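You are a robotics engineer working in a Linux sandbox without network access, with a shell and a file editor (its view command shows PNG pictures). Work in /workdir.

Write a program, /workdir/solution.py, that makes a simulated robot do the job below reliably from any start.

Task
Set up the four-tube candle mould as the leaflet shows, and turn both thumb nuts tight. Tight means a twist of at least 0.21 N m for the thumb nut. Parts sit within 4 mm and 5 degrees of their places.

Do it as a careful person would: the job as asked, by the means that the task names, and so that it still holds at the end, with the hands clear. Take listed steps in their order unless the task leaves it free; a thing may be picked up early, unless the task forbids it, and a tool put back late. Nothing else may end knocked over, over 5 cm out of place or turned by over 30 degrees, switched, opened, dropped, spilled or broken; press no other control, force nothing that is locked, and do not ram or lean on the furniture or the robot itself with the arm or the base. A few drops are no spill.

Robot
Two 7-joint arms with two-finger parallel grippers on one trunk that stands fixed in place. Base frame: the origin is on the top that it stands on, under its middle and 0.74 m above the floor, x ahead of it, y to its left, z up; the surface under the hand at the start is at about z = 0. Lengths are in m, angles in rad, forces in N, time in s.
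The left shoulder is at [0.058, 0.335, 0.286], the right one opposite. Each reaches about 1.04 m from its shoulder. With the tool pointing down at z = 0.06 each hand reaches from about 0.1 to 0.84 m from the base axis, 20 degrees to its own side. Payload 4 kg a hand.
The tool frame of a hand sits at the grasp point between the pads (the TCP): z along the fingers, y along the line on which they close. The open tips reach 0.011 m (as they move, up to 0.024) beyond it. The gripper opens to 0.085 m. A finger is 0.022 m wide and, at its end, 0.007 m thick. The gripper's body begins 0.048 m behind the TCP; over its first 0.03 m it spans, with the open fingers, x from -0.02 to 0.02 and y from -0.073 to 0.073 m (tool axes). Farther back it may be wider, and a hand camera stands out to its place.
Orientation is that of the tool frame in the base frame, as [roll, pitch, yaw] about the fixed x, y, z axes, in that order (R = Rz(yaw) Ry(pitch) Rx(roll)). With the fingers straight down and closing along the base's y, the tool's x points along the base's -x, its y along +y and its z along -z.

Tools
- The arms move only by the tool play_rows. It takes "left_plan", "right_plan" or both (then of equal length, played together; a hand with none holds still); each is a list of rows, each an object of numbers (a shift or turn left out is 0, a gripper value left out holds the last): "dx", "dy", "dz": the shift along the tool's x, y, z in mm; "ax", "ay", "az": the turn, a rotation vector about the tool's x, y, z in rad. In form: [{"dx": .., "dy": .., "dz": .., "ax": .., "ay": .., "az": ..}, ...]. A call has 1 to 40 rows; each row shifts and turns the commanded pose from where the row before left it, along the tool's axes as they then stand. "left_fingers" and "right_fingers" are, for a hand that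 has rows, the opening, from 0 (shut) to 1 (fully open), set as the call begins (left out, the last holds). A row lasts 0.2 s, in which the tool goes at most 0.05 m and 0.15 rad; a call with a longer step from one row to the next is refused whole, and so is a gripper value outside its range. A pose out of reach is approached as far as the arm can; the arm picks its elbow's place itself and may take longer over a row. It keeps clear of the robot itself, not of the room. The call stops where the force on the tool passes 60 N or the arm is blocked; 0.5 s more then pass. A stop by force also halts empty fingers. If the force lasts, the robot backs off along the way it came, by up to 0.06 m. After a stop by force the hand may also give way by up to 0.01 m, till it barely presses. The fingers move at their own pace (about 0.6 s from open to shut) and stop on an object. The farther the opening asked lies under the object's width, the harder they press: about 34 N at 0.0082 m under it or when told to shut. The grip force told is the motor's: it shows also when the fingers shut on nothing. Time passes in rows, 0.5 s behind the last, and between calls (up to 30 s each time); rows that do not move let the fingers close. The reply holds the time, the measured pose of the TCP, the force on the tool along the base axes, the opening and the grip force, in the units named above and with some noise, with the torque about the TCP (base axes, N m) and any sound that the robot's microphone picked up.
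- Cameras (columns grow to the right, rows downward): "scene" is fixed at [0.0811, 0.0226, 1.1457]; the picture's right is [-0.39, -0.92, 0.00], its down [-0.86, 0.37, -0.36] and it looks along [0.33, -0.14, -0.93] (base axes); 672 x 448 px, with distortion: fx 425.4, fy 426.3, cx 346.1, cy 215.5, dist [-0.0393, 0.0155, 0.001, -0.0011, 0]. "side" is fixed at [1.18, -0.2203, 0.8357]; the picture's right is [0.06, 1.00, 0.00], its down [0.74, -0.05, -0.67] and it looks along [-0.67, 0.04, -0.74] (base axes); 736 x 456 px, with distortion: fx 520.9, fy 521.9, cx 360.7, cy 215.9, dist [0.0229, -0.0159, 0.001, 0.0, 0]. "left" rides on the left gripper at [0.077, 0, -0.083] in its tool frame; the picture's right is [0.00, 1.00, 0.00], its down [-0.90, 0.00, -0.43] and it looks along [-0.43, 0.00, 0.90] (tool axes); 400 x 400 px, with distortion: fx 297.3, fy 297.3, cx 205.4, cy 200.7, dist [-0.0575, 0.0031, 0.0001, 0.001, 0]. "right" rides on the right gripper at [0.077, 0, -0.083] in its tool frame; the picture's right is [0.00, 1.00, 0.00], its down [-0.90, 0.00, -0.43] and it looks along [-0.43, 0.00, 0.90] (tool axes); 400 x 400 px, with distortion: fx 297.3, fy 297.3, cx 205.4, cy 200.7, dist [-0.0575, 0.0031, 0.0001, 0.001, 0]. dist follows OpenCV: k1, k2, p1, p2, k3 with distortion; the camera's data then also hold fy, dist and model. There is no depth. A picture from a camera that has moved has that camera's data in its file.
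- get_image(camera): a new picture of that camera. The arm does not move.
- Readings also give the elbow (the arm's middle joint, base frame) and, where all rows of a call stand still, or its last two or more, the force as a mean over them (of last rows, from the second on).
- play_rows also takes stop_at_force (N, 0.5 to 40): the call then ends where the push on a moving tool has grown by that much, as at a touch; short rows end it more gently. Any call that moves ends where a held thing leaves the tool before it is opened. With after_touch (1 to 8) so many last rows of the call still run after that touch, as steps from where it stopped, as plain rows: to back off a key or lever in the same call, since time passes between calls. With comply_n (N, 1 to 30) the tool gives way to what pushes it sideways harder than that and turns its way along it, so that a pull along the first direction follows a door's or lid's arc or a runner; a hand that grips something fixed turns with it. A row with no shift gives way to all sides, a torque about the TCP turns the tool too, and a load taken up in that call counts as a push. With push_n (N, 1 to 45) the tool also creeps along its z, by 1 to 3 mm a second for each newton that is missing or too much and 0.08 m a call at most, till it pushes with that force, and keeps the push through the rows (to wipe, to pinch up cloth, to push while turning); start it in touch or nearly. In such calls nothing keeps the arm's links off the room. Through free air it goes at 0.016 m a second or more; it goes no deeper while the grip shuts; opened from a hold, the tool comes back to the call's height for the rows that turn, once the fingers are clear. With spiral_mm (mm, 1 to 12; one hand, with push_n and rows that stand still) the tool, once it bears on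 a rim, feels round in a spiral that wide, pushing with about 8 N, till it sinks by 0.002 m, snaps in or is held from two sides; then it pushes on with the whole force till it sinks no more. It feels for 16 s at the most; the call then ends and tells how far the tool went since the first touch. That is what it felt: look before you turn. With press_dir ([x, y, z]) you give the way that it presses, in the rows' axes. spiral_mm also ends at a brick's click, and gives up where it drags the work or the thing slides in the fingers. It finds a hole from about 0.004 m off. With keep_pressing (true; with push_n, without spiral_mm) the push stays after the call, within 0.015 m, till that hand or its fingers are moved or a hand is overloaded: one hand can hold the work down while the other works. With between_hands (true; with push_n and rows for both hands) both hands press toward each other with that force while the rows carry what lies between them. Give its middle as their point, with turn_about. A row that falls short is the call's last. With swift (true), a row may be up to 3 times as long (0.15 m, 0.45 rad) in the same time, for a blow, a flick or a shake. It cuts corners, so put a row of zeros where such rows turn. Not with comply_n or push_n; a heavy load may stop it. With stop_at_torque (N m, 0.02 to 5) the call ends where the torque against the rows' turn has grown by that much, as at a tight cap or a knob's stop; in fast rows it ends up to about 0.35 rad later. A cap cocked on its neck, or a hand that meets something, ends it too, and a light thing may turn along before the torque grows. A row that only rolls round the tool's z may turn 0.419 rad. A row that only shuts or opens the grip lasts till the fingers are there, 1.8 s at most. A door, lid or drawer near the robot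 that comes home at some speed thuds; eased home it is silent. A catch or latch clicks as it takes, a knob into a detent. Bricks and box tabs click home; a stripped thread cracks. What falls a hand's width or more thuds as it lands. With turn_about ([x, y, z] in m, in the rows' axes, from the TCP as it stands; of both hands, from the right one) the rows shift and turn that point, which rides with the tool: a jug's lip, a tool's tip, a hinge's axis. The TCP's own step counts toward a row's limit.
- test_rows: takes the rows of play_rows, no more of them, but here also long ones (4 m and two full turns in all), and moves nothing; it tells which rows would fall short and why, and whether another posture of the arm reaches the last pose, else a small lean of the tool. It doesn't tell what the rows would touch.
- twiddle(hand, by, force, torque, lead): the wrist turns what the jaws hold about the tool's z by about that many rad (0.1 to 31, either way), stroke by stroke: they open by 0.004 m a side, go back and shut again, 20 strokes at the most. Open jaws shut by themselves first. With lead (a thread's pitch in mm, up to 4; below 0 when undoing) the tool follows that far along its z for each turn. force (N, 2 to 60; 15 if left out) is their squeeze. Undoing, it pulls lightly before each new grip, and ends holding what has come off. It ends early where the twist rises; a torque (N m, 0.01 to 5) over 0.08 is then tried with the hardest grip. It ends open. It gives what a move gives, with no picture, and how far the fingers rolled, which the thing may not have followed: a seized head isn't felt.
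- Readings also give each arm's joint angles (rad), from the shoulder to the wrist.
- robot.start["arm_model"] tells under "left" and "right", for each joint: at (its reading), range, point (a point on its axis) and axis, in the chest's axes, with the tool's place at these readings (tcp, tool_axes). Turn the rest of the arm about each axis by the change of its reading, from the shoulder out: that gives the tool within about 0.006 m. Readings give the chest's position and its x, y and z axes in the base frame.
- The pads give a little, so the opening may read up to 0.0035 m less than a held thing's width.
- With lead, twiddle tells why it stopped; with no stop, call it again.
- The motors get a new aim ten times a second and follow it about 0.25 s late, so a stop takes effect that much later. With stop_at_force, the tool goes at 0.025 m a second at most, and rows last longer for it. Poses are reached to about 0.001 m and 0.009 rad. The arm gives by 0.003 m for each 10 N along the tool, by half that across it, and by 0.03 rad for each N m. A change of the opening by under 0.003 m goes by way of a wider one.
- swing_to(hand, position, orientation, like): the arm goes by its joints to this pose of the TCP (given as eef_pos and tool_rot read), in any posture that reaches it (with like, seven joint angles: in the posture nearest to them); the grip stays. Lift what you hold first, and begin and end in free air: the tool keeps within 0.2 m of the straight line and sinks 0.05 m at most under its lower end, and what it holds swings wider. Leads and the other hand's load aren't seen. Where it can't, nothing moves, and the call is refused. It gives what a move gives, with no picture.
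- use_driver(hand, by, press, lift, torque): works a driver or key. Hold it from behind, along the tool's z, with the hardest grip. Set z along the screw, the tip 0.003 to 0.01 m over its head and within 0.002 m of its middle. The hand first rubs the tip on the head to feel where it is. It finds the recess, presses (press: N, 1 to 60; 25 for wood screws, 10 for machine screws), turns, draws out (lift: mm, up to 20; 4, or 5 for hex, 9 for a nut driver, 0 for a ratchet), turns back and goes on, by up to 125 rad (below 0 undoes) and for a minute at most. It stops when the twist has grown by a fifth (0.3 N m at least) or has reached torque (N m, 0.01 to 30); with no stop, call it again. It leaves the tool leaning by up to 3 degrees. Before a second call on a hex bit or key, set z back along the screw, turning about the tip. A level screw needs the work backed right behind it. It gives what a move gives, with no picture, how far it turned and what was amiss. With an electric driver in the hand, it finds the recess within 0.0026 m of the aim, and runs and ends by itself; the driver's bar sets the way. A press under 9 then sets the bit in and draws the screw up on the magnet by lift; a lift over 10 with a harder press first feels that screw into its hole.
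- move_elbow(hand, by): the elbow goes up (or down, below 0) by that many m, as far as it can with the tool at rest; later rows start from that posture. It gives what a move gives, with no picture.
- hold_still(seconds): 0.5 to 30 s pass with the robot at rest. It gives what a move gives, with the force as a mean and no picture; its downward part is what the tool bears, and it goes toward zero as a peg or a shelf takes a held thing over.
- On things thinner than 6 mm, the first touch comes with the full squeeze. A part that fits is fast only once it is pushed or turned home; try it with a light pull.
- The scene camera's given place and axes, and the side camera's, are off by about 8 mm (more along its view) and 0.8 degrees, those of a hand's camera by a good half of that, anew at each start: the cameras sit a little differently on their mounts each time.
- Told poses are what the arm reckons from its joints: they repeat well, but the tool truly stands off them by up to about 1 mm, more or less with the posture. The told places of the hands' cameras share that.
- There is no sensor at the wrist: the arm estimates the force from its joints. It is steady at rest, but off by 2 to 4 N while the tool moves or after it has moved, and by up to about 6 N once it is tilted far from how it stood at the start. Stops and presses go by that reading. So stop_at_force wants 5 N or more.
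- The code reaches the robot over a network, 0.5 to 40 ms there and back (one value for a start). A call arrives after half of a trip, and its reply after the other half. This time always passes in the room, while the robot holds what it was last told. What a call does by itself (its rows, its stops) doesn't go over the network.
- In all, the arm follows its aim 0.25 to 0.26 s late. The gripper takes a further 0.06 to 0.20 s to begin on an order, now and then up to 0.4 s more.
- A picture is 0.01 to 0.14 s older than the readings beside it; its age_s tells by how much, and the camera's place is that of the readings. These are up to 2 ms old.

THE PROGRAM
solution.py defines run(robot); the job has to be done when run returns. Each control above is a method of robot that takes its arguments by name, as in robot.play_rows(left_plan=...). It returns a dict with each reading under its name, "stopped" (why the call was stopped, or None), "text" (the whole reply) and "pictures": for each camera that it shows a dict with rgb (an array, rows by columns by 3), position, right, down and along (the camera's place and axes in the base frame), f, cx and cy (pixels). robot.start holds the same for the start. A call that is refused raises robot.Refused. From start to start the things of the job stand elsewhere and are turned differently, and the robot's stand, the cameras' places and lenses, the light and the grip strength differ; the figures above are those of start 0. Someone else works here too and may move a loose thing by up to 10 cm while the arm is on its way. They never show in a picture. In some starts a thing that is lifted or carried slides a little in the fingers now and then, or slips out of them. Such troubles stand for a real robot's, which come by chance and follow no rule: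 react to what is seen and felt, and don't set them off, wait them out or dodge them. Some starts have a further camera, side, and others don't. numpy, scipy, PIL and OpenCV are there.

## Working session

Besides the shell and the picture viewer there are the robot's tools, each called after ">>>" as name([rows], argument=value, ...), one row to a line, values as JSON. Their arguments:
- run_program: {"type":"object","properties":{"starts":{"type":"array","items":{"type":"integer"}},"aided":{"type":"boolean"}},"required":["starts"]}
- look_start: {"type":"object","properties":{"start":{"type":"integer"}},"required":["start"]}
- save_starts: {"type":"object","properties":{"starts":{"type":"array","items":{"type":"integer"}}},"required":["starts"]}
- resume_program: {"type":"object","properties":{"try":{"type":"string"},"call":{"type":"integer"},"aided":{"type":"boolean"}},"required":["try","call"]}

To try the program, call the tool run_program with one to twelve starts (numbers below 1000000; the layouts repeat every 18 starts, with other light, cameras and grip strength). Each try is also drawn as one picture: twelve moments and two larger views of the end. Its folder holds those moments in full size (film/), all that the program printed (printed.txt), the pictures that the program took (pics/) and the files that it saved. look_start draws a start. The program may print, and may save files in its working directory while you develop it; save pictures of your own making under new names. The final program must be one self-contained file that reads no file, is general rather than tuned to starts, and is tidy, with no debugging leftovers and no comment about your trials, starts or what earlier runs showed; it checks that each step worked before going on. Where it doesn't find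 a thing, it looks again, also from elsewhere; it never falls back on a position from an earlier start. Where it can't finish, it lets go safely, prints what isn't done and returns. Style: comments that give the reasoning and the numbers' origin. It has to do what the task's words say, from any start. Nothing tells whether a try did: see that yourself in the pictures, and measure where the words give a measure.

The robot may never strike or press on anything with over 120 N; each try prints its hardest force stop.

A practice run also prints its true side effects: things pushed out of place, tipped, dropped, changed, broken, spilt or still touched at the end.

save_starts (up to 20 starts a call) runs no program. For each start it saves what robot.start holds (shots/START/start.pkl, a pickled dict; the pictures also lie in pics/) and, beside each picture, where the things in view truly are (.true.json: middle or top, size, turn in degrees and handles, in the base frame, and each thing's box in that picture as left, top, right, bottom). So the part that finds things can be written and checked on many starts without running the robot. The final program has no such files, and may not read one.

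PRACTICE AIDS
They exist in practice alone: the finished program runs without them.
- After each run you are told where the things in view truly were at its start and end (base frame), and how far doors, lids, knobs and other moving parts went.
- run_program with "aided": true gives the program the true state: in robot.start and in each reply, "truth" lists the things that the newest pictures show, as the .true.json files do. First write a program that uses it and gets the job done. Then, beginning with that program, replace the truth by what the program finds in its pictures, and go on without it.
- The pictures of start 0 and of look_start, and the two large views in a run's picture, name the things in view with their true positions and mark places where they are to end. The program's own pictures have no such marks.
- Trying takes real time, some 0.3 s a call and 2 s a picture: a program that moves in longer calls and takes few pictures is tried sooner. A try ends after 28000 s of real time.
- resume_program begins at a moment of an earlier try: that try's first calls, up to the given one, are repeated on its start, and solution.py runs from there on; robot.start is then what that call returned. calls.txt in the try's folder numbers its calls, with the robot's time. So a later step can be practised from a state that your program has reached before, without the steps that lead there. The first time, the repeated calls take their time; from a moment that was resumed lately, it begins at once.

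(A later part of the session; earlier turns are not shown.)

```bash
cd /workdir/dev; cat src/00_geometry.py; sed -n 1,334p src/10_vision.py
```

```text
"""Set up the four-tube candle mould and turn both thumb nuts tight.

The leaflet's order: four wick pins into the holes of the base, four tubes over the pins, two spacer sleeves
over the studs, the top plate with its pan upward, two thumb nuts with the boss downward.

The fixed cameras are off by a centimetre or more on the table, so they only tell where to look. Everything is
measured with the hand cameras, which are first calibrated on the mould's base, by fitting the known outline of
a part to its edges in the pictures. Each part is looked at again just before it is gripped, measured in the hand,
lowered by feel and inspected once it is let go. Whatever goes wrong raises Trouble, which has one remedy: put
down what is held, look at everything again and go on from what is really there.

Lengths are in m, angles in rad, forces in N. The sizes of the parts are measured on the parts, their colours on
pictures of them; the figures for the robot come from its description or are measured on it.
"""
from contextlib import suppress
from itertools import chain, product

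import cv2
import numpy as np
from scipy.spatial.transform import Rotation


class Trouble(Exception):
    """A step did not turn out as it should."""


class Refusal(Trouble):
    """The robot refused a move, so nothing has moved."""


# ---------------------------------------------------------------------------------------------------- geometry

UP = np.array([0.0, 0.0, 1.0])


def turn(rotvec):
    return cv2.Rodrigues(np.asarray(rotvec, float))[0]


def turn_of(matrix):
    return Rotation.from_matrix(matrix).as_rotvec()


def about_z(angle):
    return turn(UP * angle)


def heading(vector):
    return float(np.arctan2(vector[1], vector[0]))


def wrap(angle, period=2 * np.pi):
    return (angle + period / 2) % period - period / 2


def norm(vector):
    return float(np.linalg.norm(vector))


def unit(vector):
    return vector / (np.linalg.norm(vector, axis=-1, keepdims=True) + 1e-12)


def at(xy, z):
    return np.array([xy[0], xy[1], z], float)


def apart(a, b):
    """The distance of two points as seen from above."""
    return float(np.hypot(a[0] - b[0], a[1] - b[1]))


def onto(a, b):
    """The shortest rotation that takes direction a to direction b."""
    axis = np.cross(a, b)
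    return turn(unit(axis) * np.arctan2(norm(axis), a @ b))


def attitude(azimuth, lean=0.0):
    """A tool with the fingers down and its x (the camera's side) toward azimuth; lean tips the fingers that way."""
    return about_z(azimuth) @ turn([0, -lean, 0]) @ np.diag([1.0, -1.0, -1.0])


class Pose:
    """A rigid frame. Calling it takes points out of the frame; @ chains two frames."""

    def __init__(self, pos, rot=np.eye(3)):
        self.pos, self.rot = np.array(pos, float), rot

    def __call__(self, points):
        return np.asarray(points) @ self.rot.T + self.pos

    def __matmul__(self, other):
        return Pose(self(other.pos), self.rot @ other.rot)

    def inverse(self):
        return Pose(-self.pos @ self.rot, self.rot.T)

    def shifted(self, by):
        return Pose(self.pos + by, self.rot)

    def at_height(self, z):
        return Pose(at(self.pos, z), self.rot)

    def nudged(self, by, pivot=0.0):
        """Shifted by by[:3] and turned by by[3:6] about the point that lies `pivot` up its own z."""
        rot = turn(by[3:6]) @ self.rot
        return Pose(self.pos + by[:3] + (self.axis - rot[:, 2]) * pivot, rot)

    @property
    def axis(self):
        return self.rot[:, 2]

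    @property
    def tilt(self):
        return float(np.arccos(np.clip(self.rot[2, 2], -1, 1)))

    @property
    def yaw(self):
        return heading(self.rot[:, 0])


def ticks(low, high, step):
    """From low to high, both included, in equal steps no longer than `step`."""
    return np.linspace(low, high, int(np.ceil((high - low) / step)) + 1)


def circle(radius, z, x=0.0, n=36):
    angle = np.arange(n) * 2 * np.pi / n
    return np.stack([x + radius * np.cos(angle), radius * np.sin(angle), np.full(n, z)], 1)


def drum(radius, low, high, x=0.0):
    """Points on the wall of an upright cylinder."""
    return np.vstack([circle(radius, z, x) for z in ticks(low, high, 0.01)])


def box(xs, ys, zs, step=1.0):
    """A lattice of points that fills a box; with no step, only its corners."""
    return np.stack(np.meshgrid(*[ticks(*ends, step) for ends in (xs, ys, zs)]), -1).reshape(-1, 3)


def stretches(loop, keep):
    """The unbroken pieces of a closed line of points for which `keep` holds."""
    order = np.roll(np.arange(len(loop)), -keep.argmin())
    pieces = np.split(order, np.flatnonzero(np.diff(keep[order])) + 1)
    return [loop[piece] for piece in pieces if keep[piece[0]] and len(piece) > 2]


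# ---------------------------------------------------------------------------------------------------- pictures

WOOD = np.array([172, 135, 87], np.float32)  # the table top's colour, to which every picture is balanced
GAMMA = 1.5  # undoes the camera's tone curve, so that a blurred edge lies half way up its slope
BLEED = 0.5  # px by which blur may make all outlines of a thing look wider or narrower


def balanced(rgb):
    """The picture with less grain, and with brightness and colour cast evened out by the wood that it shows."""
    rgb = cv2.GaussianBlur(np.asarray(rgb, np.float32), (0, 0), 0.6) + 6  # the offset steadies ratios in the dark
    pixels = rgb[::3, ::3].reshape(-1, 3)
    red, green, blue = np.log(pixels / WOOD).T
    # Wood is what comes within a camera's cast (15 %) and exposure (a factor of 1.8) of its colour.
    wood = pixels[(abs(red - green) < 0.14) & (abs(blue - green) < 0.15) & (abs(green) < 0.6)]
    return rgb * WOOD / np.median(wood, 0) if len(wood) > 0.03 * len(pixels) else rgb


def colour_maps(rgb):
    """Named maps of a balanced picture: one for each material, and one for each kind of edge."""
    red, green, blue = np.moveaxis(rgb, 2, 0)
    # Colour ratios don't change with shade. Wood lies at r, b = 0.24, -0.44, bare metal at 0.04, -0.04. Each term
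    # is a straight border between two materials in that plane, scaled to rise from 0 to 1 across their gap.
    r, b = np.log(red / green), np.log(blue / green)
    materials = {
        "green": np.minimum(-r - 0.55 * b, 0.1 - r) / 0.2 - 0.3,
        "red": (r + 0.55 * b) / 0.4 - 0.1,
        "blue": np.minimum(b + 0.14, 0.04 - r) / 0.12,
        "brass": np.min([-b - 1.6 * r, -2 * b - 0.5, 4 * r], 0) / 0.24 - 0.35,
        "wood": np.min([r - 0.08, 0.5 - r, -0.2 - b, 0.75 + b], 0) / 0.1,
        "grey": np.min([r + 0.06, 0.24 - r, 0.32 + b, (green - 85) / 400], 0) / 0.07,
        "black": (100 - rgb.max(2)) / 35,
    }
    maps = {name: np.clip(share, 0, 1) for name, share in materials.items()}
    # The edge maps fall by about 1 from inside a thing to outside. Most are linear in the light, which is what blur
    # mixes. "redder" is nil for wood (172 / 135 = 1.27) however it is shaded. "thinner" shows what is narrower
    # than 4 px, and "faint" is the least step that is more than grain.
    light = (rgb / 135) ** GAMMA * (135 / GAMMA)
    red, green, blue = np.moveaxis(light, 2, 0)
    redder = (red - 1.27 ** GAMMA * green) / 40
    broad = cv2.medianBlur(rgb.clip(0, 255).astype(np.uint8), 9)
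    maps.update(greener=(0.8 ** GAMMA * green - red) / 40, redder=redder, unred=-redder,
                unyellow=(1.2 * blue - green) / 40, brassier=-b - 1.6 * r,
                greyer=-4 * np.clip(np.hypot(r - 0.04, b + 0.04), 0.06, 0.3), hue=4 * np.dstack([r, b]),
                lighter=green / 50, darker=-green / 50, any=light / 80,
                thinner=np.linalg.norm(rgb - broad, axis=2) / 20, faint=0.02 + green / 1000)
    return maps


class View:
    """One picture with its camera."""

    def __init__(self, picture):
        self.lens = np.array([[picture["f"], 0, picture["cx"]],
                              [0, picture.get("fy", picture["f"]), picture["cy"]], [0, 0, 1.0]])
        self.dist = np.array(picture.get("dist", np.zeros(5)), float)
        axes = np.array([picture["right"], picture["down"], picture["along"]]).T
        self.told = self.camera = Pose(picture["position"], Rotation.from_matrix(axes).as_matrix())
        self.tool = None  # the tool's pose, for a hand camera
        self.rgb = balanced(picture["rgb"])
        self.maps = colour_maps(self.rgb)
        self.covered = np.zeros(self.rgb.shape[:2], np.uint8)  # what the hand itself hides

    def remount(self, mount):
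        """Correct the camera's told pose by a shift and a turn in its own axes."""
        self.camera = self.told @ Pose(mount[:3], turn(mount[3:]))

    def project(self, points):
        """Pixels of points. The lens model is capped so that points far out of view don't fold back into it."""
        local = (np.asarray(points) - self.camera.pos) @ self.camera.rot
        depth = np.maximum(local[..., 2], 1e-3)
        x, y = local[..., 0] / depth, local[..., 1] / depth
        k1, k2, p1, p2, k3 = self.dist
        rr = np.minimum(x * x + y * y, 1.5)
        gain = 1 + rr * (k1 + rr * (k2 + rr * k3)) + 2 * np.clip(p1 * y + p2 * x, -0.01, 0.01)
        return np.stack([x * gain + p2 * rr, y * gain + p1 * rr], -1) * np.diag(self.lens)[:2] + self.lens[:2, 2]

    def on_level(self, pixels, z):
        """Where the rays of the pixels reach the height z."""
        flat = cv2.undistortPoints(np.asarray(pixels, float).reshape(-1, 1, 2), self.lens, self.dist)[:, 0]
        rays = unit(np.column_stack([flat, np.ones(len(flat))]) @ self.camera.rot.T)
        return self.camera.pos + rays * (z - self.camera.pos[2]) / np.minimum(rays[:, 2:], -0.05)

    def sample(self, name, pixels):
        image, grid = self.maps[name], np.asarray(pixels, np.float32)
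        values = cv2.remap(image, grid.reshape(len(grid), -1, 2), None, cv2.INTER_LINEAR,
                           borderMode=cv2.BORDER_REPLICATE)
        return values.reshape(grid.shape[:-1] + image.shape[2:])

    def shadow(self, solids):
        """The pixels that convex solids take up, with a margin of 2 px for blur."""
        mask = np.zeros_like(self.covered)
        for solid in solids:
            hull = cv2.convexHull(np.clip(self.project(solid), -8000, 8000).round().astype(np.int32))
            cv2.fillConvexPoly(mask, hull, 1)
        return cv2.dilate(mask, np.ones((5, 5), np.uint8))

    def shows(self, pixels, hidden=0):
        """Which pixels lie in the picture, neither behind the hand nor in the mask `hidden`."""
        height, width = self.covered.shape
        u, v = np.moveaxis(np.asarray(pixels).round().astype(int), -1, 0)
        inside = (u > 2) & (u < width - 3) & (v > 2) & (v < height - 3)
        return inside & ((self.covered | hidden)[v.clip(0, height - 1), u.clip(0, width - 1)] == 0)

    def outline(self, pose, solid):
        """The points of a convex solid, in its own frame, that make its silhouette: one every 3 px."""
        pixels = self.project(pose(solid)).astype(np.float32)
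        hull = cv2.convexHull(pixels, clockwise=True, returnPoints=False)[:, 0]
        hull = np.append(hull, hull[0])
        way = np.append(0, np.cumsum(np.linalg.norm(np.diff(pixels[hull], axis=0), axis=1)))
        marks = np.linspace(0, way[-1], int(np.clip(way[-1] / 3, 24, 200)), endpoint=False)
        return np.stack([np.interp(marks, way, coordinate) for coordinate in solid[hull].T], 1)

    def match(self, pose, edge, name, reach, hidden):
        """Find the steepest fall of a map within `reach` px across each point of an edge.

        Returns a function that tells for any pose by how many px the edge's points miss these falls.
        """
        pixels = self.project(pose(edge))
        along = unit(np.gradient(pixels, axis=0))
        outward = np.stack([-along[:, 1], along[:, 0]], 1)
        steps = np.arange(-reach - 1.5, reach + 1.6, 0.25)
        profile = self.sample(name, pixels[:, None] + outward[:, None] * steps[:, None])
        fall, steps = profile[:, :-8] - profile[:, 8:], steps[4:-4]  # over 2 px, the width of the blur
        if fall.ndim == 3:
            fall = np.linalg.norm(fall, axis=2)
        rows, best = np.arange(len(edge)), fall[:, 2:-2].argmax(1) + 2
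        before, peak, after = fall[rows, best - 2], fall[rows, best], fall[rows, best + 2]
        vertex = 0.25 * (before - after) / np.minimum(before + after - 2 * peak, -1e-6)  # of a parabola
        offset = steps[best] + np.clip(vertex, -0.5, 0.5)
        good = (hidden is None or self.shows(pixels, hidden)) & (peak > self.sample("faint", pixels))
        found = (pixels + outward * offset[:, None])[good]
        return lambda pose: ((self.project(pose(edge[good])) - found) * outward[good]).sum(1)

    def agreement(self, points, name, shifts, hidden):
        """For each shift of an edge: the sum of its points' scores, and how many of them are in sight.

        A point scores 1 where the map falls across the edge and not along it, whatever the contrast.
        """
        along = unit(np.gradient(self.project(points), axis=0))
        outward = along[:, ::-1] * [-1, 1]
        pixels = self.project(points + shifts[:, None])
        across, beside = [self.sample(name, pixels - way) - self.sample(name, pixels + way) for way in (outward, along)]
        if across.ndim == 3:
            across, beside = np.linalg.norm(across, axis=2), np.linalg.norm(beside, axis=2)
        score = (across * abs(across) - beside ** 2) / (across ** 2 + beside ** 2 + self.sample("faint", pixels) ** 2)
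        shown = self.shows(pixels, hidden)
        return np.array([(np.maximum(score, -0.3) * shown).sum(1), shown.sum(1)])

    def patches(self, name, z):
        """Length, width, area and pose of each patch of a material, taken to lie at the height z."""
        mask = ((self.maps[name] > 0.5) & (self.covered == 0)).astype(np.uint8)
        mask = cv2.morphologyEx(mask, cv2.MORPH_CLOSE, np.ones((3, 3), np.uint8))
        for contour in cv2.findContours(mask, cv2.RETR_EXTERNAL, cv2.CHAIN_APPROX_NONE)[0]:
            if len(contour) >= 10:
                flat = self.on_level(contour, z)[:, :2].astype(np.float32)
                middle, (length, width), angle = cv2.minAreaRect(flat)
                if length < width:
                    length, width, angle = width, length, angle + 90
                yield length, width, cv2.contourArea(flat), Pose(at(middle, z), about_z(np.radians(angle)))


def solve(residuals, x, slack, scale):
    """Least squares that discounts misses beyond twice `scale` and expects each unknown within its `slack` of 0."""
    for _ in range(2):
        now = residuals(x)
        jacobian = np.stack([(residuals(x + step) - now) * 1e3 for step in np.diag(slack) * 1e-3], 1)
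        change = np.zeros(len(x))
        for _ in range(5):
            weight = 1 / (scale ** 2 + (now + jacobian @ change) ** 2 / 4)
            normal = jacobian.T @ (jacobian * weight[:, None]) + np.eye(len(x))
            change = -np.linalg.solve(normal, jacobian.T @ (weight * now) + x / slack)
        x = x + change * slack
    return x


def fit(views, edges, pose, slack, reaches, solids, pivot=0.0, shift=0.0, mount=None):
    """Move a thing's pose till its edges lie on those in the views, searching ever less far (`reaches`, in px).

    The unknowns are a shift, a turn and the bleed. `solids` are what may hide the thing. Given `mount`, the hand
    camera's mount is fitted into it as well; the pads of the open fingers then serve as a near target.
    """
    slack = np.maximum([*slack, BLEED if mount is None else 0.1], 1e-7)
    x = np.zeros(len(slack))
    x[:3] = shift
    masks = [view.shadow(solids) for view in views]

    def residuals(x):
        if mount is not None:
            mount[:] = x[6:12]
            for view in views:
                view.remount(mount)
        moved = pose.nudged(x, pivot)
        return np.concatenate([misses(moved) for misses in matches] + [misses(tool) for tool, misses in pads]) + x[-1]

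    for reach in reaches:
        now = pose.nudged(x, pivot)
        matches = [view.match(now, edge, name, reach, hidden)
                   for view, hidden in zip(views, masks) for edge, name in edges(view, now)]
        pads = [(view.tool, view.match(view.tool, edge, "darker", 2 * reach - 1.5, None))
                for view in views for edge in PAD_EDGES if mount is not None]
        x = solve(residuals, x, slack, max(0.3, reach / 5))  # a sharp edge is placed to about 0.3 px
        residuals(x)  # leaves the mount at its solution
    return pose.nudged(x, pivot)


def support(views, edges, pose, solids, shifts=np.zeros((1, 3))):
    """How well the views bear out a thing at each shift of a pose, from 0 to 1.

    The worst view or kind of edge counts as much as all together, since a chance match holds in only some. One
    with few points in sight (against 6) is drawn toward the whole.
    """
    sums = {}
    for view in views:
        hidden = view.shadow(solids)
        for edge, name in edges(view, pose):
            agreement = view.agreement(pose(edge), name, shifts, hidden)
            for key in (None, view, name):
                sums[key] = sums.get(key, 0) + agreement
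    total, count = sums.pop(None)
    whole = np.maximum(total, 0) / np.maximum(count, 8)
    scores = np.array([(np.maximum(total, 0) + 6 * whole) / (count + 6) for total, count in sums.values()])
    return np.sqrt(scores.min(0) * scores.mean(0))


class Survey:
    """Several views of one place, laid over each other as plans: only what is at a plan's height coincides."""

    CELL, HALF = 0.0015, 0.27  # a pixel, and about half a picture, of a hand camera from 0.44 m

    def __init__(self, views, middle):
        self.views, self.middle = views, middle
        span = np.arange(-self.HALF, self.HALF, self.CELL)
        self.grid = np.stack(np.meshgrid(span, span, [0.0]), -1)[:, :, 0] + at(middle, 0)
        self.pixels = {}

    def covers(self, point):
        return apart(point, self.middle) < self.HALF and all(view.shows(view.project(point)) for view in self.views)

    def plans(self, name, z):
        """A map as each view shows it at the height z."""
        if z not in self.pixels:
            self.pixels[z] = [view.project(self.grid + UP * z) for view in self.views]
        return np.array([view.sample(name, pixels) * view.shows(pixels)
                         for view, pixels in zip(self.views, self.pixels[z])])

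    def mean(self, plan, inside, size):
        """The mean of a plan over the shape inside(x, y) about each cell."""
        span = np.arange(-int(size / self.CELL), int(size / self.CELL) + 1) * self.CELL
        kernel = inside(*np.meshgrid(span, span)).astype(np.float32)
        return cv2.filter2D(plan, -1, kernel / kernel.sum(), borderType=cv2.BORDER_CONSTANT)

    def ring(self, plan, inner, outer):
        return self.mean(plan, lambda x, y: (np.hypot(x, y) >= inner) & (np.hypot(x, y) <= outer), outer)

    def peaks(self, score, least, spacing, most=8):
        score = score.astype(np.float32)
        for _ in range(most):
            _, best, _, (column, row) = cv2.minMaxLoc(score)
            if best < least:
                return
            cv2.circle(score, (column, row), int(spacing / self.CELL), -np.inf, -1)
            yield row, column

    def spots(self, score, least, spacing=0.022):
        return [self.grid[cell] for cell in self.peaks(score, least, spacing)]

    def middle_of(self, name, point, radius):
        """Where the views' rays to the middle of a material's patch near a point come closest."""
        normal, right = np.eye(3) * 1e-4, point * 1e-4
        for view in self.views:
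            patch = box((-radius, radius), (-radius, radius), (0, 0), self.CELL) + point
            share = view.sample(name, view.project(patch)) + 1e-3
            ray = unit(share @ patch / share.sum() - view.camera.pos)
            across = (np.eye(3) - np.outer(ray, ray)) * share.mean() ** 2
            normal, right = normal + across, right + across @ view.camera.pos
        return np.linalg.solve(normal, right)

    def bar_score(self, plan, angle, radius, length):
        """How far a plan is high in a bar about each cell and low to both its sides and beyond its ends."""
        c, s, half = np.cos(angle), np.sin(angle), length / 2

        def strip(side, start, end):
            return self.mean(plan, lambda x, y: (start <= abs(c * x + s * y)) & (abs(c * x + s * y) < end)
                             & (abs((c * y - s * x) / radius - side) < 0.7), half + 0.015)

        left, bar, right = [strip(side, 0.0, half) for side in (-2, 0, 2)]
        return bar - 0.75 * np.maximum(left, right) - 0.25 * strip(0, half + 0.002, half + 0.014)

    def bars(self, name, radius, length, levels=(0.02, 0.04), most=5):
        """Guesses for the middle of a long thing that lies or leans, with x along it."""
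        angles = np.arange(24) * np.pi / 24
        for z in levels:
            plan = np.mean([view.sample(name, view.project(self.grid + UP * z)) for view in self.views], 0)
            scores = [self.bar_score(plan, angle, radius, length) for angle in angles]
            for cell in self.peaks(np.max(scores, 0), 0.15, 0.04, most):
                yaw = angles[np.argmax([score[cell] for score in scores])]
                slope = np.arcsin(np.clip(2 * (z - 0.02) / length, 0, 0.7))  # with one end on the table
                for pitch in {0.0, slope, -slope}:
                    yield Pose(at(self.grid[cell], z - 0.004), about_z(yaw) @ turn([0, pitch, 0]))

    def clearings(self, radius):
        """Places on the table or on a board with nothing on them, and no edge, within a radius."""
        for name, z in (("wood", 0.0), ("blue", BOARD)):
            bare = (cv2.blur(self.plans(name, z).max(0), (3, 3)) > 0.5).astype(np.uint8)
            room = cv2.distanceTransform(np.pad(bare, 1), cv2.DIST_L2, 3)[1:-1, 1:-1] * self.CELL
            yield from (at(spot, z) for spot in self.spots(room, radius, 0.08)[:5])


class Space:
    """The air up to 0.3 m over the table, as far as the arms reach.

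    A cell is free once a camera has seen the table, a board or a part through it. The leaflet, and anything else
    that stands about, thus stays in doubt and is kept clear of without being recognised.
    """

    CELL, CORNER, SHAPE = 0.02, np.array([-0.3, -1.1, 0.01]), (75, 110, 15)

    def __init__(self):
        self.cells = np.moveaxis(np.indices(self.SHAPE), 0, -1) * self.CELL + self.CORNER
        self.free = np.zeros(self.SHAPE, bool)

    def carve(self, view):
        ground = np.max([view.maps[name] for name in ("wood", "blue", "green", "red", "brass")], 0) > 0.5
        size = int(0.07 * view.lens[0, 0] / view.camera.pos[2]) | 1  # wipes out what is no wider than a tube
        other = cv2.medianBlur((~ground).astype(np.uint8), size)
        self.free |= view.shows(view.project(self.cells), other)

    def doubt(self, points):
        """The share of the points that are not known to be in free air."""
        low = points[points[:, 2] < self.CELL * self.SHAPE[2]]
        cells = np.clip(((low - self.CORNER) / self.CELL).round().astype(int), 0, np.array(self.SHAPE) - 1)
        return (~self.free[tuple(cells.T)]).sum() / len(points)
```

```bash
cd /workdir/dev; cat src/20_things.py
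```

```text
# --------------------------------------------------------------------------------------------------- the mould

HOLES = (-0.057, -0.019, 0.019, 0.057)  # along the base, from its middle
STUDS = (-0.118, 0.118)
BASE_TOP = 0.019  # this and the following are heights over the table
STUD_TOP = 0.164
BOARD = 0.009  # the top of the blue boards on which the parts are kept
PERCH = 0.023  # the flange of a seated wick pin, on which its tube stands
CLEAR = 0.195  # loads are carried 3 cm over the studs, and no higher than need be, as they may slip
TALL = 0.29  # clears the standing leaflet (0.265)


class Thing:
    """Something of known shape. Its frame is at the middle of its foot, with z up as it sits in the mould.

    A subclass gives `solids` (convex clouds of points) and edges(view, pose): the lines of points that a view
    should show, each with the name of the map that falls outward across it.
    """

    name, solids, length, round = "", [], 0.0, False
    least = 0.45  # the support from which it counts as seen: about half of what a clean outline gets

    def __init__(self, pose):
        self.pose = pose
        self.seat = None  # its place in the base's frame, once it is known to sit there
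        self.score = 0.0

    def bodies(self):
        return [self.pose(solid) for solid in self.solids]

    def lowest(self):
        return min(body[:, 2].min() for body in self.bodies())

    def highest(self):
        return max(body[:, 2].max() for body in self.bodies())

    def middle(self):
        return self.pose(UP * self.length / 2)

    def marks(self, view, pose):
        """The edges by which it is recognised."""
        return self.edges(view, pose)

    def refit(self, views, others, sideways, heights=(0.0, 0.0), tilt=0.0, yaw=0.05):
        """Look for it within so much of its pose; if it is seen there, take the new pose and return True."""
        if not views:
            return False
        solids = [body for other in others if other is not self for body in other.bodies()
                  if body[:, 2].max() > self.lowest() + 0.004]
        # First the best of all shifts, in steps just under the blur's 2 px and with a slight liking for small ones.
        step = 1.8 * norm(self.middle() - views[0].camera.pos) / views[0].lens[0, 0]
        shifts = box((-sideways, sideways), (-sideways, sideways), np.divide(heights, 2), step) * [1, 1, 2]
        ranges = np.array([sideways, sideways, heights[1] - heights[0]]) + 1e-6
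        scores = support(views, self.marks, self.pose, solids, shifts) - 0.06 * ((shifts / ranges) ** 2).sum(1)
        yaw = 0.0 if self.round and self.pose.tilt < 0.3 else yaw
        reaches = (5, 4, 3, 2, 1.5) if tilt or yaw else (1.5, 1.5, 1.0)
        pose = fit(views, self.edges, self.pose, [*ranges / 4, tilt, tilt, yaw], reaches, solids,
                   self.length / 2, shifts[scores.argmax()])
        self.score = support(views, self.marks, pose, solids)[0]
        seen = self.score > min(self.least, Thing.least)
        if seen:
            self.pose = pose
        return seen


def slabs(view, colour, z, length, width):
    """The poses of the patches of about that size; side faces and a wrong z make a patch some cm larger."""
    return [pose for long, wide, area, pose in view.patches(colour, z)
            if -0.04 < long - length < 0.07 and abs(wide - width) < 0.03 and area > 0.5 * length * width]


class Base(Thing):
    name = "mould base"
    solids = [box((-0.14, 0.14), (-0.04, 0.04), (0, BASE_TOP), 0.0065)]
    solids += [drum(0.004, BASE_TOP, STUD_TOP, x) for x in STUDS]

    def marks(self, view, pose):
        return [(view.outline(pose, self.solids[0]), "greener")]

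    def edges(self, view, pose):
        return self.marks(view, pose) + [(circle(0.0053, BASE_TOP, x, 16), "darker") for x in HOLES]


class Mouths(Thing):
    """The mouths of the four seated tubes, at which the plate is aimed through its holes."""

    name = "row of tubes"
    solids = [circle(0.012, 0.143, x) for x in HOLES]

    def edges(self, view, pose):
        return [(mouth, "darker") for mouth in self.solids]


class Stud(Thing):
    """The end of a stud above the plate, at which a nut is aimed."""

    name = "stud"
    solids = [np.vstack([drum(0.004, 0.142, STUD_TOP - 0.001), circle(0.003, STUD_TOP)])]

    def edges(self, view, pose):
        return [(view.outline(pose, self.solids[0]), "any")]


class Peg(Thing):
    """The holder that is left on a board where a part stood; the fingers have to miss it."""

    solids = [drum(0.012, 0, 0.014)]


class Part(Thing):
    """A thing that has to be put into the mould.

    A subclass also gives its `colour`, its `seats`, its `width` between the fingers and the `opening` with which
    they come down, the heights at which it is held when it stands (`grip`) or lies (`waists`), the height of its
    foot just over whatever it goes into (`entry`), and guesses(survey) for where it stands.
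    """

    round, reversible = True, False
    leans = (0.2, 0.3, 0.4, 0.5)  # of the hand, best first; it brings the camera nearer to straight above the part
    under = -0.002  # how far the finger tips may reach below it
    sway = 0.0  # how far it may tip in the fingers
    slide = 0.032  # how far it may slide down in them
    high = 0.006  # stopped higher than this over its seat, it is not in
    play = 0.0013  # its room to each side in the seat
    push = 7  # N at which lowering it ends: clear of the 4 N that the force reading may be off
    target = None  # what it is aimed at, if not the base

    def skin(self):
        """Points at which its colour should show."""
        return self.pose(self.solids[0] * [0.7, 0.7, 1])

    def spine(self):
        return self.pose(UP * np.linspace(0.008, self.length - 0.004, 20)[:, None])

    def tint(self, views):
        """From 0 to 1, how far it looks right inside its outline. Metal mirrors, so a fifth of its colour will do."""
        return min(1.0, 5 * max(view.sample(self.colour, view.project(self.skin())).mean() for view in views))

    def fill(self, views):
        """The share of its length that has its colour in most views."""
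        return np.median([view.sample(self.colour, view.project(self.spine())) for view in views], 0).mean()

    def facing(self, views, side, least):
        """The views that look onto its top (side 1) or its underside (side -1)."""
        return [view for view in views if side * unit(view.camera.pos - self.pose.pos) @ self.pose.axis > least]

    def silhouette(self, view):
        return view.shadow(self.bodies())

    def settle(self):
        """Heights are seen to some 3 mm only: lift it out of the table, or rest it on the table or board it is near."""
        if self.reversible and not self.upright():
            ends = self.pose([[0, 0, 0], UP * self.length])
            ends[:, 2] = np.maximum(ends[:, 2], self.width / 2 * np.sin(self.pose.tilt))
            self.pose = Pose(ends[0], onto(UP, unit(ends[1] - ends[0])))
        for level in (0.0, BOARD):
            if abs(max(self.lowest(), 0.0) - level) < 0.0035:
                self.pose = self.pose.shifted(UP * (level - self.lowest()))

    def sits(self, seat):
        """A little stricter than the task's 4 mm and 5 degrees. It can't be too low, and a nut screws 8 mm down."""
        offset = self.pose.pos - seat.pos
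        return norm(offset[:2]) < 0.0035 and -0.012 < offset[2] < min(self.high, 0.006) and self.pose.tilt < 0.07

    def refit_held(self, view):
        """Measure it in the hand. One view can't tell a slide from a shift, so the likelier slide is tried first."""
        held = self.pose
        if self.slide and self.refit([view], [], 0.0, (-self.slide, 0.002)) and norm(self.pose.pos - held.pos) < 0.002:
            self.pose = held
        return self.refit([view], [], 0.003, tilt=self.sway)

    def excludes(self, other):
        """Whether both would take up the same room, other than as a tube does round a seated pin."""
        near = np.linalg.norm(self.spine()[:, None] - other.spine(), axis=2) < 0.015
        return (near[:2, :2].any() or near.any(1).mean() > 0.4) and (type(other) is type(self) or not other.seat)

    def covers(self, other):
        """Whether, of two seated parts, this one sits over the other."""
        x, _, z = self.seat.pos - other.seat.pos
        return z > 0 and abs(x) < sum(part.solids[0][:, 0].max() for part in (self, other))

    def upright(self):
        return self.pose.tilt < 0.5

    def spins(self):
        """The turns about its axis that change nothing."""
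        count = 16 if self.round else 2
        return np.arange(count) * 2 * np.pi / count

    def ways(self):
        """Ways to take it: (its pose, the tool's rotation, the spot between the pads, a dislike)."""
        if self.upright():
            for lean, spin in product(self.leans, self.spins()):
                yield self.pose, self.pose.rot @ attitude(spin, lean), UP * self.grip, 5 * abs(lean - self.leans[0])
            return
        # Lying, it is taken across its lower half, which leaves its head to the other hand.
        ends = [self.pose, self.pose @ Pose(UP * self.length, turn([np.pi, 0, 0]))][:1 + self.reversible]
        for pose, sense, lean, roll in product(ends, (1, -1), (0, 0.3, -0.3, 0.6, -0.6), self.spins()):
            rot = turn(pose.axis * roll) @ attitude(heading(pose.axis * sense), lean)
            if abs(rot[2, 1]) < 0.4 and rot[2, 2] < -0.7:  # fingers nearly level, tool within 45 degrees of down
                for height in self.waists:
                    yield pose, rot, UP * height, 6 * abs(rot[2, 1]) + 3 * abs(lean) + 30 * abs(height - self.waists[0])

    def jaws(self, grip):
        """The fingers' gap when they hold it, and when they come down."""
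        return self.width, self.opening

    def grips(self):
        """Its pose, a grip (the tool's pose in its frame) and a dislike for each way, with the tips off the ground."""
        floor = self.lowest() - self.under
        for pose, rot, spot, dislike in self.ways():
            tool = Pose(pose(spot) - rot[:, 2] * PAD, rot)
            tips = min(tool(body)[:, 2].min() for gap in self.jaws(pose.inverse() @ tool) for body in fingers(gap))
            yield pose, pose.inverse() @ tool.shifted(UP * max(0.0, floor - tips)), dislike

    def second_grips(self, grip):
        """Grips from its head end, with the fingers crosswise to those of the given one."""
        rots = [attitude(heading(grip.rot[:, 1] * side), self.leans[0]) for side in (1, -1)]
        return [Pose(UP * self.grip - rot[:, 2] * PAD, rot) for rot in rots]

    def counter_grips(self, grip):
        """The second grips that keep 5 mm from the first hand, also while that lets go."""
        hand = grip(np.vstack(halves(hand_boxes(self.jaws(grip)[0] + LOOSE), 0.008)))
        return (other for other in self.second_grips(grip) if clearance(other, self.width + WIDE, hand) > 0.005)

    @classmethod
    def fallen(cls, survey, places):
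        """Guesses for where it lies after a fall or a knock; `places` are its vacant seats."""
        return []

    @classmethod
    def along(cls, bar):
        return bar @ Pose([-cls.length / 2, 0, 0], turn([0, np.pi / 2, 0]))


class Pin(Part):
    """A brass plug with a stub below it, which goes into the base, and a thin shaft above it."""

    name, colour, length, width, opening = "wick pin", "brass", 0.144, 0.0032, 0.02
    seats = [Pose([x, 0, 0.009]) for x in HOLES]
    grip, waists, entry = 0.113, (0.05, 0.065, 0.08), 0.024
    slide, high = 0.0, 0.005  # its slide is felt, not seen: see Hands.gauge
    plug = np.vstack([drum(0.0141, 0.010, 0.014), circle(0.0095, 0.026)])
    solids = [plug, drum(0.0016, 0.026, 0.144), drum(0.004, 0, 0.01)]

    @property
    def least(self):
        return Thing.least if self.pose.tilt < 0.15 else 0.35  # a shaft of 2 px makes a poor outline

    def edges(self, view, pose):
        far = norm(view.camera.pos - pose.pos) > 0.22  # from there on the shaft is under 4 px wide
        edges = [(view.outline(pose, self.plug), "brassier" if far and pose.tilt > 0.5 else "any")]
        if pose.tilt > 0.15:
            edges.append((view.outline(pose, self.solids[1]), "thinner" if far else "any"))
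        return edges

    def tint(self, views):
        # A plug that is cocked in its hole has much the same outline, so the shaft has to tell.
        leans = self.pose.tilt < 0.15 and self.shaft(views, self.pose(UP * 0.016))[2] < 0.985
        return 0.0 if leans else super().tint(views)

    @staticmethod
    def shaft(views, plug):
        """The direction in which all views show a thin line leaving a plug; upright, unless another is clearer."""
        height = np.linspace(1, -0.35, 8000)  # directions 2 degrees apart, on a golden spiral
        azimuth = np.arange(len(height)) * np.pi * (3 - np.sqrt(5))
        axes = np.column_stack([*(np.sqrt(1 - height ** 2) * [np.cos(azimuth), np.sin(azimuth)]), height])
        contrast = np.ones(len(axes))
        for view in views:
            pixels = view.project(plug + axes[:, None] * np.linspace(0.03, 0.12, 15)[:, None])
            across = unit(pixels[:, -1:] - pixels[:, :1])[..., ::-1] * [-2.5, 2.5]
            left, right = [view.sample("any", pixels) - view.sample("any", pixels + side) for side in (across, -across)]
            ridge = np.sqrt(np.clip((left * right).sum(2), 0, 0.3 ** 2))
            contrast *= (ridge * view.shows(pixels)).mean(1) ** (1 / len(views))
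        axis = axes[contrast.argmax()]
        return UP if axis[2] > 0.99 or contrast.max() < max(0.1, 1.5 * contrast[height > 0.998].max()) else axis

    @classmethod
    def guesses(cls, survey):
        for spot in survey.spots(survey.ring(survey.plans("brass", 0.024).mean(0), 0, 0.013), 0.22):
            plug = survey.middle_of("brass", at(spot, 0.024), 0.02)
            axis = cls.shaft(survey.views, plug)
            yield Pose(plug - axis * 0.016, onto(UP, axis))


class Tube(Part):
    """Its polished wall mirrors what is round it, so from above it is known by its dark mouth in a bright rim."""

    name, colour, length, width, opening = "tube", "grey", 0.12, 0.027, 0.044
    seats = [Pose([x, 0, PERCH]) for x in HOLES]
    grip, waists, entry = 0.091, (0.05, 0.032, 0.015), 0.045
    solids = [drum(0.0135, 0, 0.12)]
    reversible, play = True, 0.003

    def skin(self):
        return self.pose(circle(0.0128, 0.12))

    def tint(self, views):
        return super().tint(views) if self.pose.tilt < 0.6 else self.fill(views)

    def edges(self, view, pose):
        if pose.tilt > 0.6:  # lying, its flanks mirror the table, and only the upper four fifths look grey
            return [(view.outline(pose, self.solids[0] * [0.8, 0.8, 1] + pose.rot[2] * 0.005), "hue")]
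        if unit(view.camera.pos - pose(UP * 0.12)) @ pose.axis < 0.55:  # too slanting a view for the mouth
            return [(view.outline(pose, self.solids[0]), "any")]
        return [(circle(0.012, 0.12), "darker")]

    @classmethod
    def guesses(cls, survey, level=BOARD / 2):
        mouths = [survey.ring(plan, 0.012, 0.0145) - survey.ring(plan, 0.005, 0.0105)
                  for plan in survey.plans("lighter", 0.12 + level)]
        return [Pose(at(spot, level)) for spot in survey.spots(np.min(mouths, 0), 0.5)]

    @classmethod
    def fallen(cls, survey, places):
        for pose in cls.guesses(survey, PERCH):
            yield pose
            mouth = pose(UP * cls.length)
            for place in places:  # knocked, it leans out of its seat by up to 30 degrees, held by the pin's stub
                if 0.01 < apart(mouth, place.pos) < 0.07:
                    yield Pose(mouth, onto(UP, unit(mouth - at(place.pos, 0.012)))) @ Pose(-UP * cls.length)
        yield from map(cls.along, survey.bars("greyer", 0.011, 0.12))


class Spacer(Part):
    name, colour, length, width, opening = "spacer sleeve", "black", 0.117, 0.019, 0.038
    seats = [Pose([x, 0, BASE_TOP]) for x in STUDS]
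    grip, waists, entry = 0.091, (0.05, 0.032, 0.015), STUD_TOP + 0.008
    solids = [drum(0.0095, 0, 0.117)]
    leans = (0.2, 0.0, 0.35, -0.2, 0.5)
    reversible, sway, play, high, least = True, 0.02, 0.002, 0.012, 0.5
    tint = Part.fill

    def edges(self, view, pose):
        # Its bore, black on black, shows only from close above.
        bore = [(circle(0.0052, 0.117), "darker")] if norm(view.camera.pos - pose(UP * 0.2)) < 0.08 else []
        return [(view.outline(pose, self.solids[0]), "darker")] + bore

    @classmethod
    def guesses(cls, survey, level=BOARD / 2):
        column = np.min([survey.plans("black", level + z) for z in (0.02, 0.06, 0.105)], (0, 1))
        return [Pose(at(spot, level)) for spot in survey.spots(survey.ring(column, 0, 0.008), 0.5)]

    @classmethod
    def fallen(cls, survey, places):
        return chain(cls.guesses(survey, PERCH), map(cls.along, survey.bars("black", 0.0095, 0.117)))


class Plate(Part):
    """A slab 6 mm thick with four holes for the tubes, and round these the rim of a pan."""

    name, colour, length, width, opening = "top plate", "red", 0.018, 0.052, 0.072
    seats = [Pose([0, 0, 0.136])]  # on the spacer sleeves
    entry = STUD_TOP + 0.01
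    solids = [solid[(abs(solid[:, :2]) > [0.075, 0.025]).any(1)]  # without the pan's inside, which fingers may enter
              for solid in (box((-0.135, 0.135), (-0.026, 0.026), (0, 0.006), 0.01),
                            box((-0.08, 0.08), (-0.026, 0.026), (0, 0.018), 0.01))]
    leans = (0.0, 0.08, -0.08, 0.18, -0.18, 0.3, -0.3)
    round, target, under, high, play = False, Mouths, 0.004, 0.0035, 0.0008
    push = 12  # it rubs on six things at once

    def edges(self, view, pose):
        eye = pose.inverse()(view.camera.pos)
        facing, edges = unit(eye)[2], []
        for x in HOLES if abs(facing) > 0.4 else ():
            # The view through a hole is bounded by its upper rim on one side and by its lower rim on the other.
            rim = circle(0.0148, 0, x)[::int(np.sign(facing))]
            rim[:, 2] = 0.006 * (((eye - rim) * (rim - [x, 0, 0]))[:, :2].sum(1) * facing > 0)
            edges.append((rim, "unred"))
        slab, pan = [view.outline(pose, solid) for solid in self.solids]
        outline = stretches(slab, abs(slab[:, 0]) > 0.095)
        if abs(facing) < 0.6:
            outline += stretches(pan, abs(pan[:, 0]) < 0.075)
        return edges + [(stretch, "redder") for stretch in outline]

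    def walls(self, views, z):
        """How clearly each view shows a line across the plate at each end of the pan."""
        shifts = ticks(-0.006, 0.006, 0.001)[:, None] * self.pose.rot[:, 0]
        walls = [self.pose(np.linspace((x, -0.02, z), (x, 0.02, z), 12)) for x in (-0.0785, 0.0785)]
        sums = [view.agreement(wall, "any", shifts, 0) for view, wall in product(views, walls)]
        return [total.max() / 12 for total, count in sums if count.min() == 12]

    def tint(self, views):
        # Only the pan's end walls tell the top from the underside: they score 0.9, a plain face 0.35.
        for z, side in ((0.0, -1), (0.018, 1)):
            walls = self.walls(self.facing(views, side, 0.5), z)
            if walls and (np.median(walls) > 0.62) != (side > 0):
                return 0.0
        return 1.0

    def excludes(self, other):
        return isinstance(other, Plate)

    def refit_held(self, view):
        return self.refit([view], [], 0.005, (-0.012, 0.006), 0.02, 0.0)

    def silhouette(self, view):
        return cv2.dilate((view.maps["red"] > 0.5).astype(np.uint8), np.ones((5, 5), np.uint8))

    def jaws(self, grip):
        return super().jaws(grip) if abs(grip.rot[1, 1]) > 0.7 else (0.0084, 0.028)

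    def ways(self):
        """Across its width; with no room beside it, by the web between two holes; on edge, by that edge."""
        spots = ([0, 0, 0], [0, -0.021, 0.009], [0, 0, 0.005], [0, 0.021, 0.009])
        for face, spin, lean, x in product(range(4), range(4), self.leans, (0.0, 0.038, -0.038)):
            rot = self.pose.rot @ turn([face * np.pi / 2, 0, 0]) @ attitude(spin * np.pi / 2, lean)
            if rot[2, 2] < -0.7 and not (spin % 2 and (face % 2 or abs(lean) > 0.1)):
                yield self.pose, rot, np.add(spots[face], [x, 0, 0]), 5 * abs(lean) + 100 * abs(x) + 6 * (spin % 2)

    def second_grips(self, grip):
        return [Pose([x, 0, PAD], attitude(spin)) for x, spin in product((0.0, 0.015, -0.015), self.spins())]

    @classmethod
    def guesses(cls, survey):
        for view in survey.views:  # on its rack, the slab's top is 0.025 m high
            yield from (pose.shifted(-UP * 0.006) for pose in slabs(view, "red", 0.025, 0.27, 0.052))

    @classmethod
    def fallen(cls, survey, places):
        for bar, roll in product(survey.bars("red", 0.026, 0.27, (0.012, 0.045, 0.09, 0.16), 1), range(8)):
            # None of these is quite level, because only a tilted guess has its tilt fitted.
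            yield bar @ Pose(np.zeros(3), turn([0.11 + roll * np.pi / 4, 0, 0])) @ Pose(-UP * 0.006)


class Nut(Part):
    """A knurled disc 10 mm thick on a boss 5 mm high."""

    name, colour, length, width, opening = "thumb nut", "brass", 0.015, 0.03, 0.046
    seats = [Pose([x, 0, 0.1495]) for x in STUDS]  # where it rests on the start of the thread
    grip, waists, entry = 0.010, (0.010,), STUD_TOP + 0.008
    solids = [np.vstack([drum(0.0146, 0.005, 0.015), circle(0.009, 0)])]
    leans = (0.0, -0.2, 0.2, -0.35, 0.35, -0.5, 0.5, -0.65)
    target, slide = Stud, 0.012
    turned = 0.0  # how far the fingers have rolled it

    def edges(self, view, pose):
        eye = pose.inverse()(view.camera.pos)
        raised, between_pads = pose.pos[2] > 0.1, norm(eye) < 0.14
        # On the mould it stands out from the red plate by its colour, and the stud fills its hole.
        edges = [(view.outline(pose, self.solids[0]), "brassier" if raised and not between_pads else "any")]
        if unit(eye)[2] > 0.3 and (between_pads or not raised):
            edges.append((circle(0.0044, 0.015), "unyellow" if raised else "darker"))
        if unit(eye)[2] < -0.3:
            edges.append((circle(0.0044, 0)[::-1], "darker"))
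        return edges

    def faces_agree(self, views):
        """Whether the ring of the boss shows on what is taken for its underside, and not on its top."""
        for z, side in ((0.0, -1), (0.015, 1)):
            total, count = sum((view.agreement(self.pose(circle(0.009, z)), "any", np.zeros((1, 3)), 0)[:, 0]
                                for view in self.facing(views, side, 0.3)), np.zeros(2))
            if count > 20 and (total / count > 0.16) != (side < 0):
                return False
        return True

    @staticmethod
    def attitudes(middle):
        """Poses about one middle: upright, tilted, on edge and upside down."""
        rings = [circle(np.sin(tilt), np.cos(tilt), n=count) for tilt, count in ((0.6, 5), (np.pi / 2, 8), (2.5, 5))]
        for axis in np.vstack([UP, *rings, [0.001, 0, -1]]):
            yield Pose(middle - axis * 0.009, onto(UP, axis))

    @classmethod
    def guesses(cls, survey):
        for spot in survey.spots(survey.ring(survey.plans("brass", 0.016).mean(0), 0.006, 0.014), 0.22):
            yield Pose(at(spot, BOARD / 2))

    @classmethod
    def fallen(cls, survey, places):
        for z in (0.016, 0.15):  # on the table, on the plate
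            for spot in survey.spots(survey.ring(survey.plans("brass", z).min(0), 0, 0.014), 0.15):
                yield from cls.attitudes(survey.middle_of("brass", at(spot, z), 0.022))
```

```bash
cd /workdir/dev; cat build; cat same.py; ls
```

```text
#!/bin/bash
# build [extra files]: development build with logging
cd /workdir/dev; cat src/*.py devlog2.py "$@" devlog.py > ../solution.py; python3 -c "import ast;ast.parse(open('/workdir/solution.py').read())"
# which functions differ between two source folders, comments and docstrings aside
import ast,sys,glob,difflib
def load(d):
    t=ast.parse(''.join(open(f).read() for f in sorted(glob.glob(d+'/*.py'))));o={}
    for n in ast.walk(t):
        if isinstance(n,(ast.Module,ast.ClassDef,ast.FunctionDef)) and ast.get_docstring(n): n.body=n.body[1:] or [ast.Pass()]
    def add(n,p):
        if isinstance(n,ast.ClassDef):
            for m in n.body: add(m,('Job' if n.name in('Bench','Hands') else n.name)+'.')
        elif isinstance(n,ast.FunctionDef): o[p+n.name]=ast.unparse(n)
        else: o[p+ast.unparse(n)]=''
    for n in t.body: add(n,'')
    return o
a,b=load(sys.argv[1]),load('src')
for k in a:
    if k not in b: print('GONE',k[:150])
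    elif a[k]!=b[k]: print('DIFF',k);print('\n'.join(l[:170] for l in difflib.unified_diff(a[k].split('\n'),b[k].split('\n'),n=0,lineterm='') if l[:2] not in('--','++','@@')))
for k in b:
    if k not in a: print('NEW',k[:150])
a.png
b.png
build
cal11.pkl
cal4.pkl
cases.pkl
cr.py
devlog.py
devlog2.py
e1.py
e2.py
ev.py
fl
grid.py
hook_drop.py
hook_gather.py
hook_knock.py
hook_plate.py
kin.py
leaf.png
lg
lib.py
lib0.py
m0.png
m1.png
m2.png
m6.npy
mont.py
old_motion.py
old_vision.py
pg.py
plates.pkl
rep.py
same.py
sg
src
src_024
src_bare
src_before_handover
src_before_plate
st.py
strips.pkl
t1.py
t10.py
t11.py
t12.py
t13.py
t14.py
t15.py
t16.py
t17.py
t18.py
t19.py
t2.py
t20.py
t21.py
t22.py
t23.py
t24.py
t25.py
t25b.py
t25c.py
t26.py
t27.py
t28.py
t29.py
t3.py
t30.py
t31.py
t32.py
t33.py
t34.py
t35.py
t36.py
t37.py
t38.py
t39.py
t4.py
t40.py
t41.py
t42.py
t43.py
t44.py
t45.py
t46.py
t47.py
t48.py
t49.py
t5.py
t50.py
t51.py
t52.py
t53.py
t54.py
t55.py
t56.py
t57.py
t58.py
t6.py
t60.py
t61.py
t62.py
t63.py
t7.py
t8.py
t9.py
tab.py
tags.py
tubes.pkl
tw
vis0.py
x1.py
x2.py
x3.py
x4.py
x5.py
x6.py
x7.py
x8.py
xc.py
```

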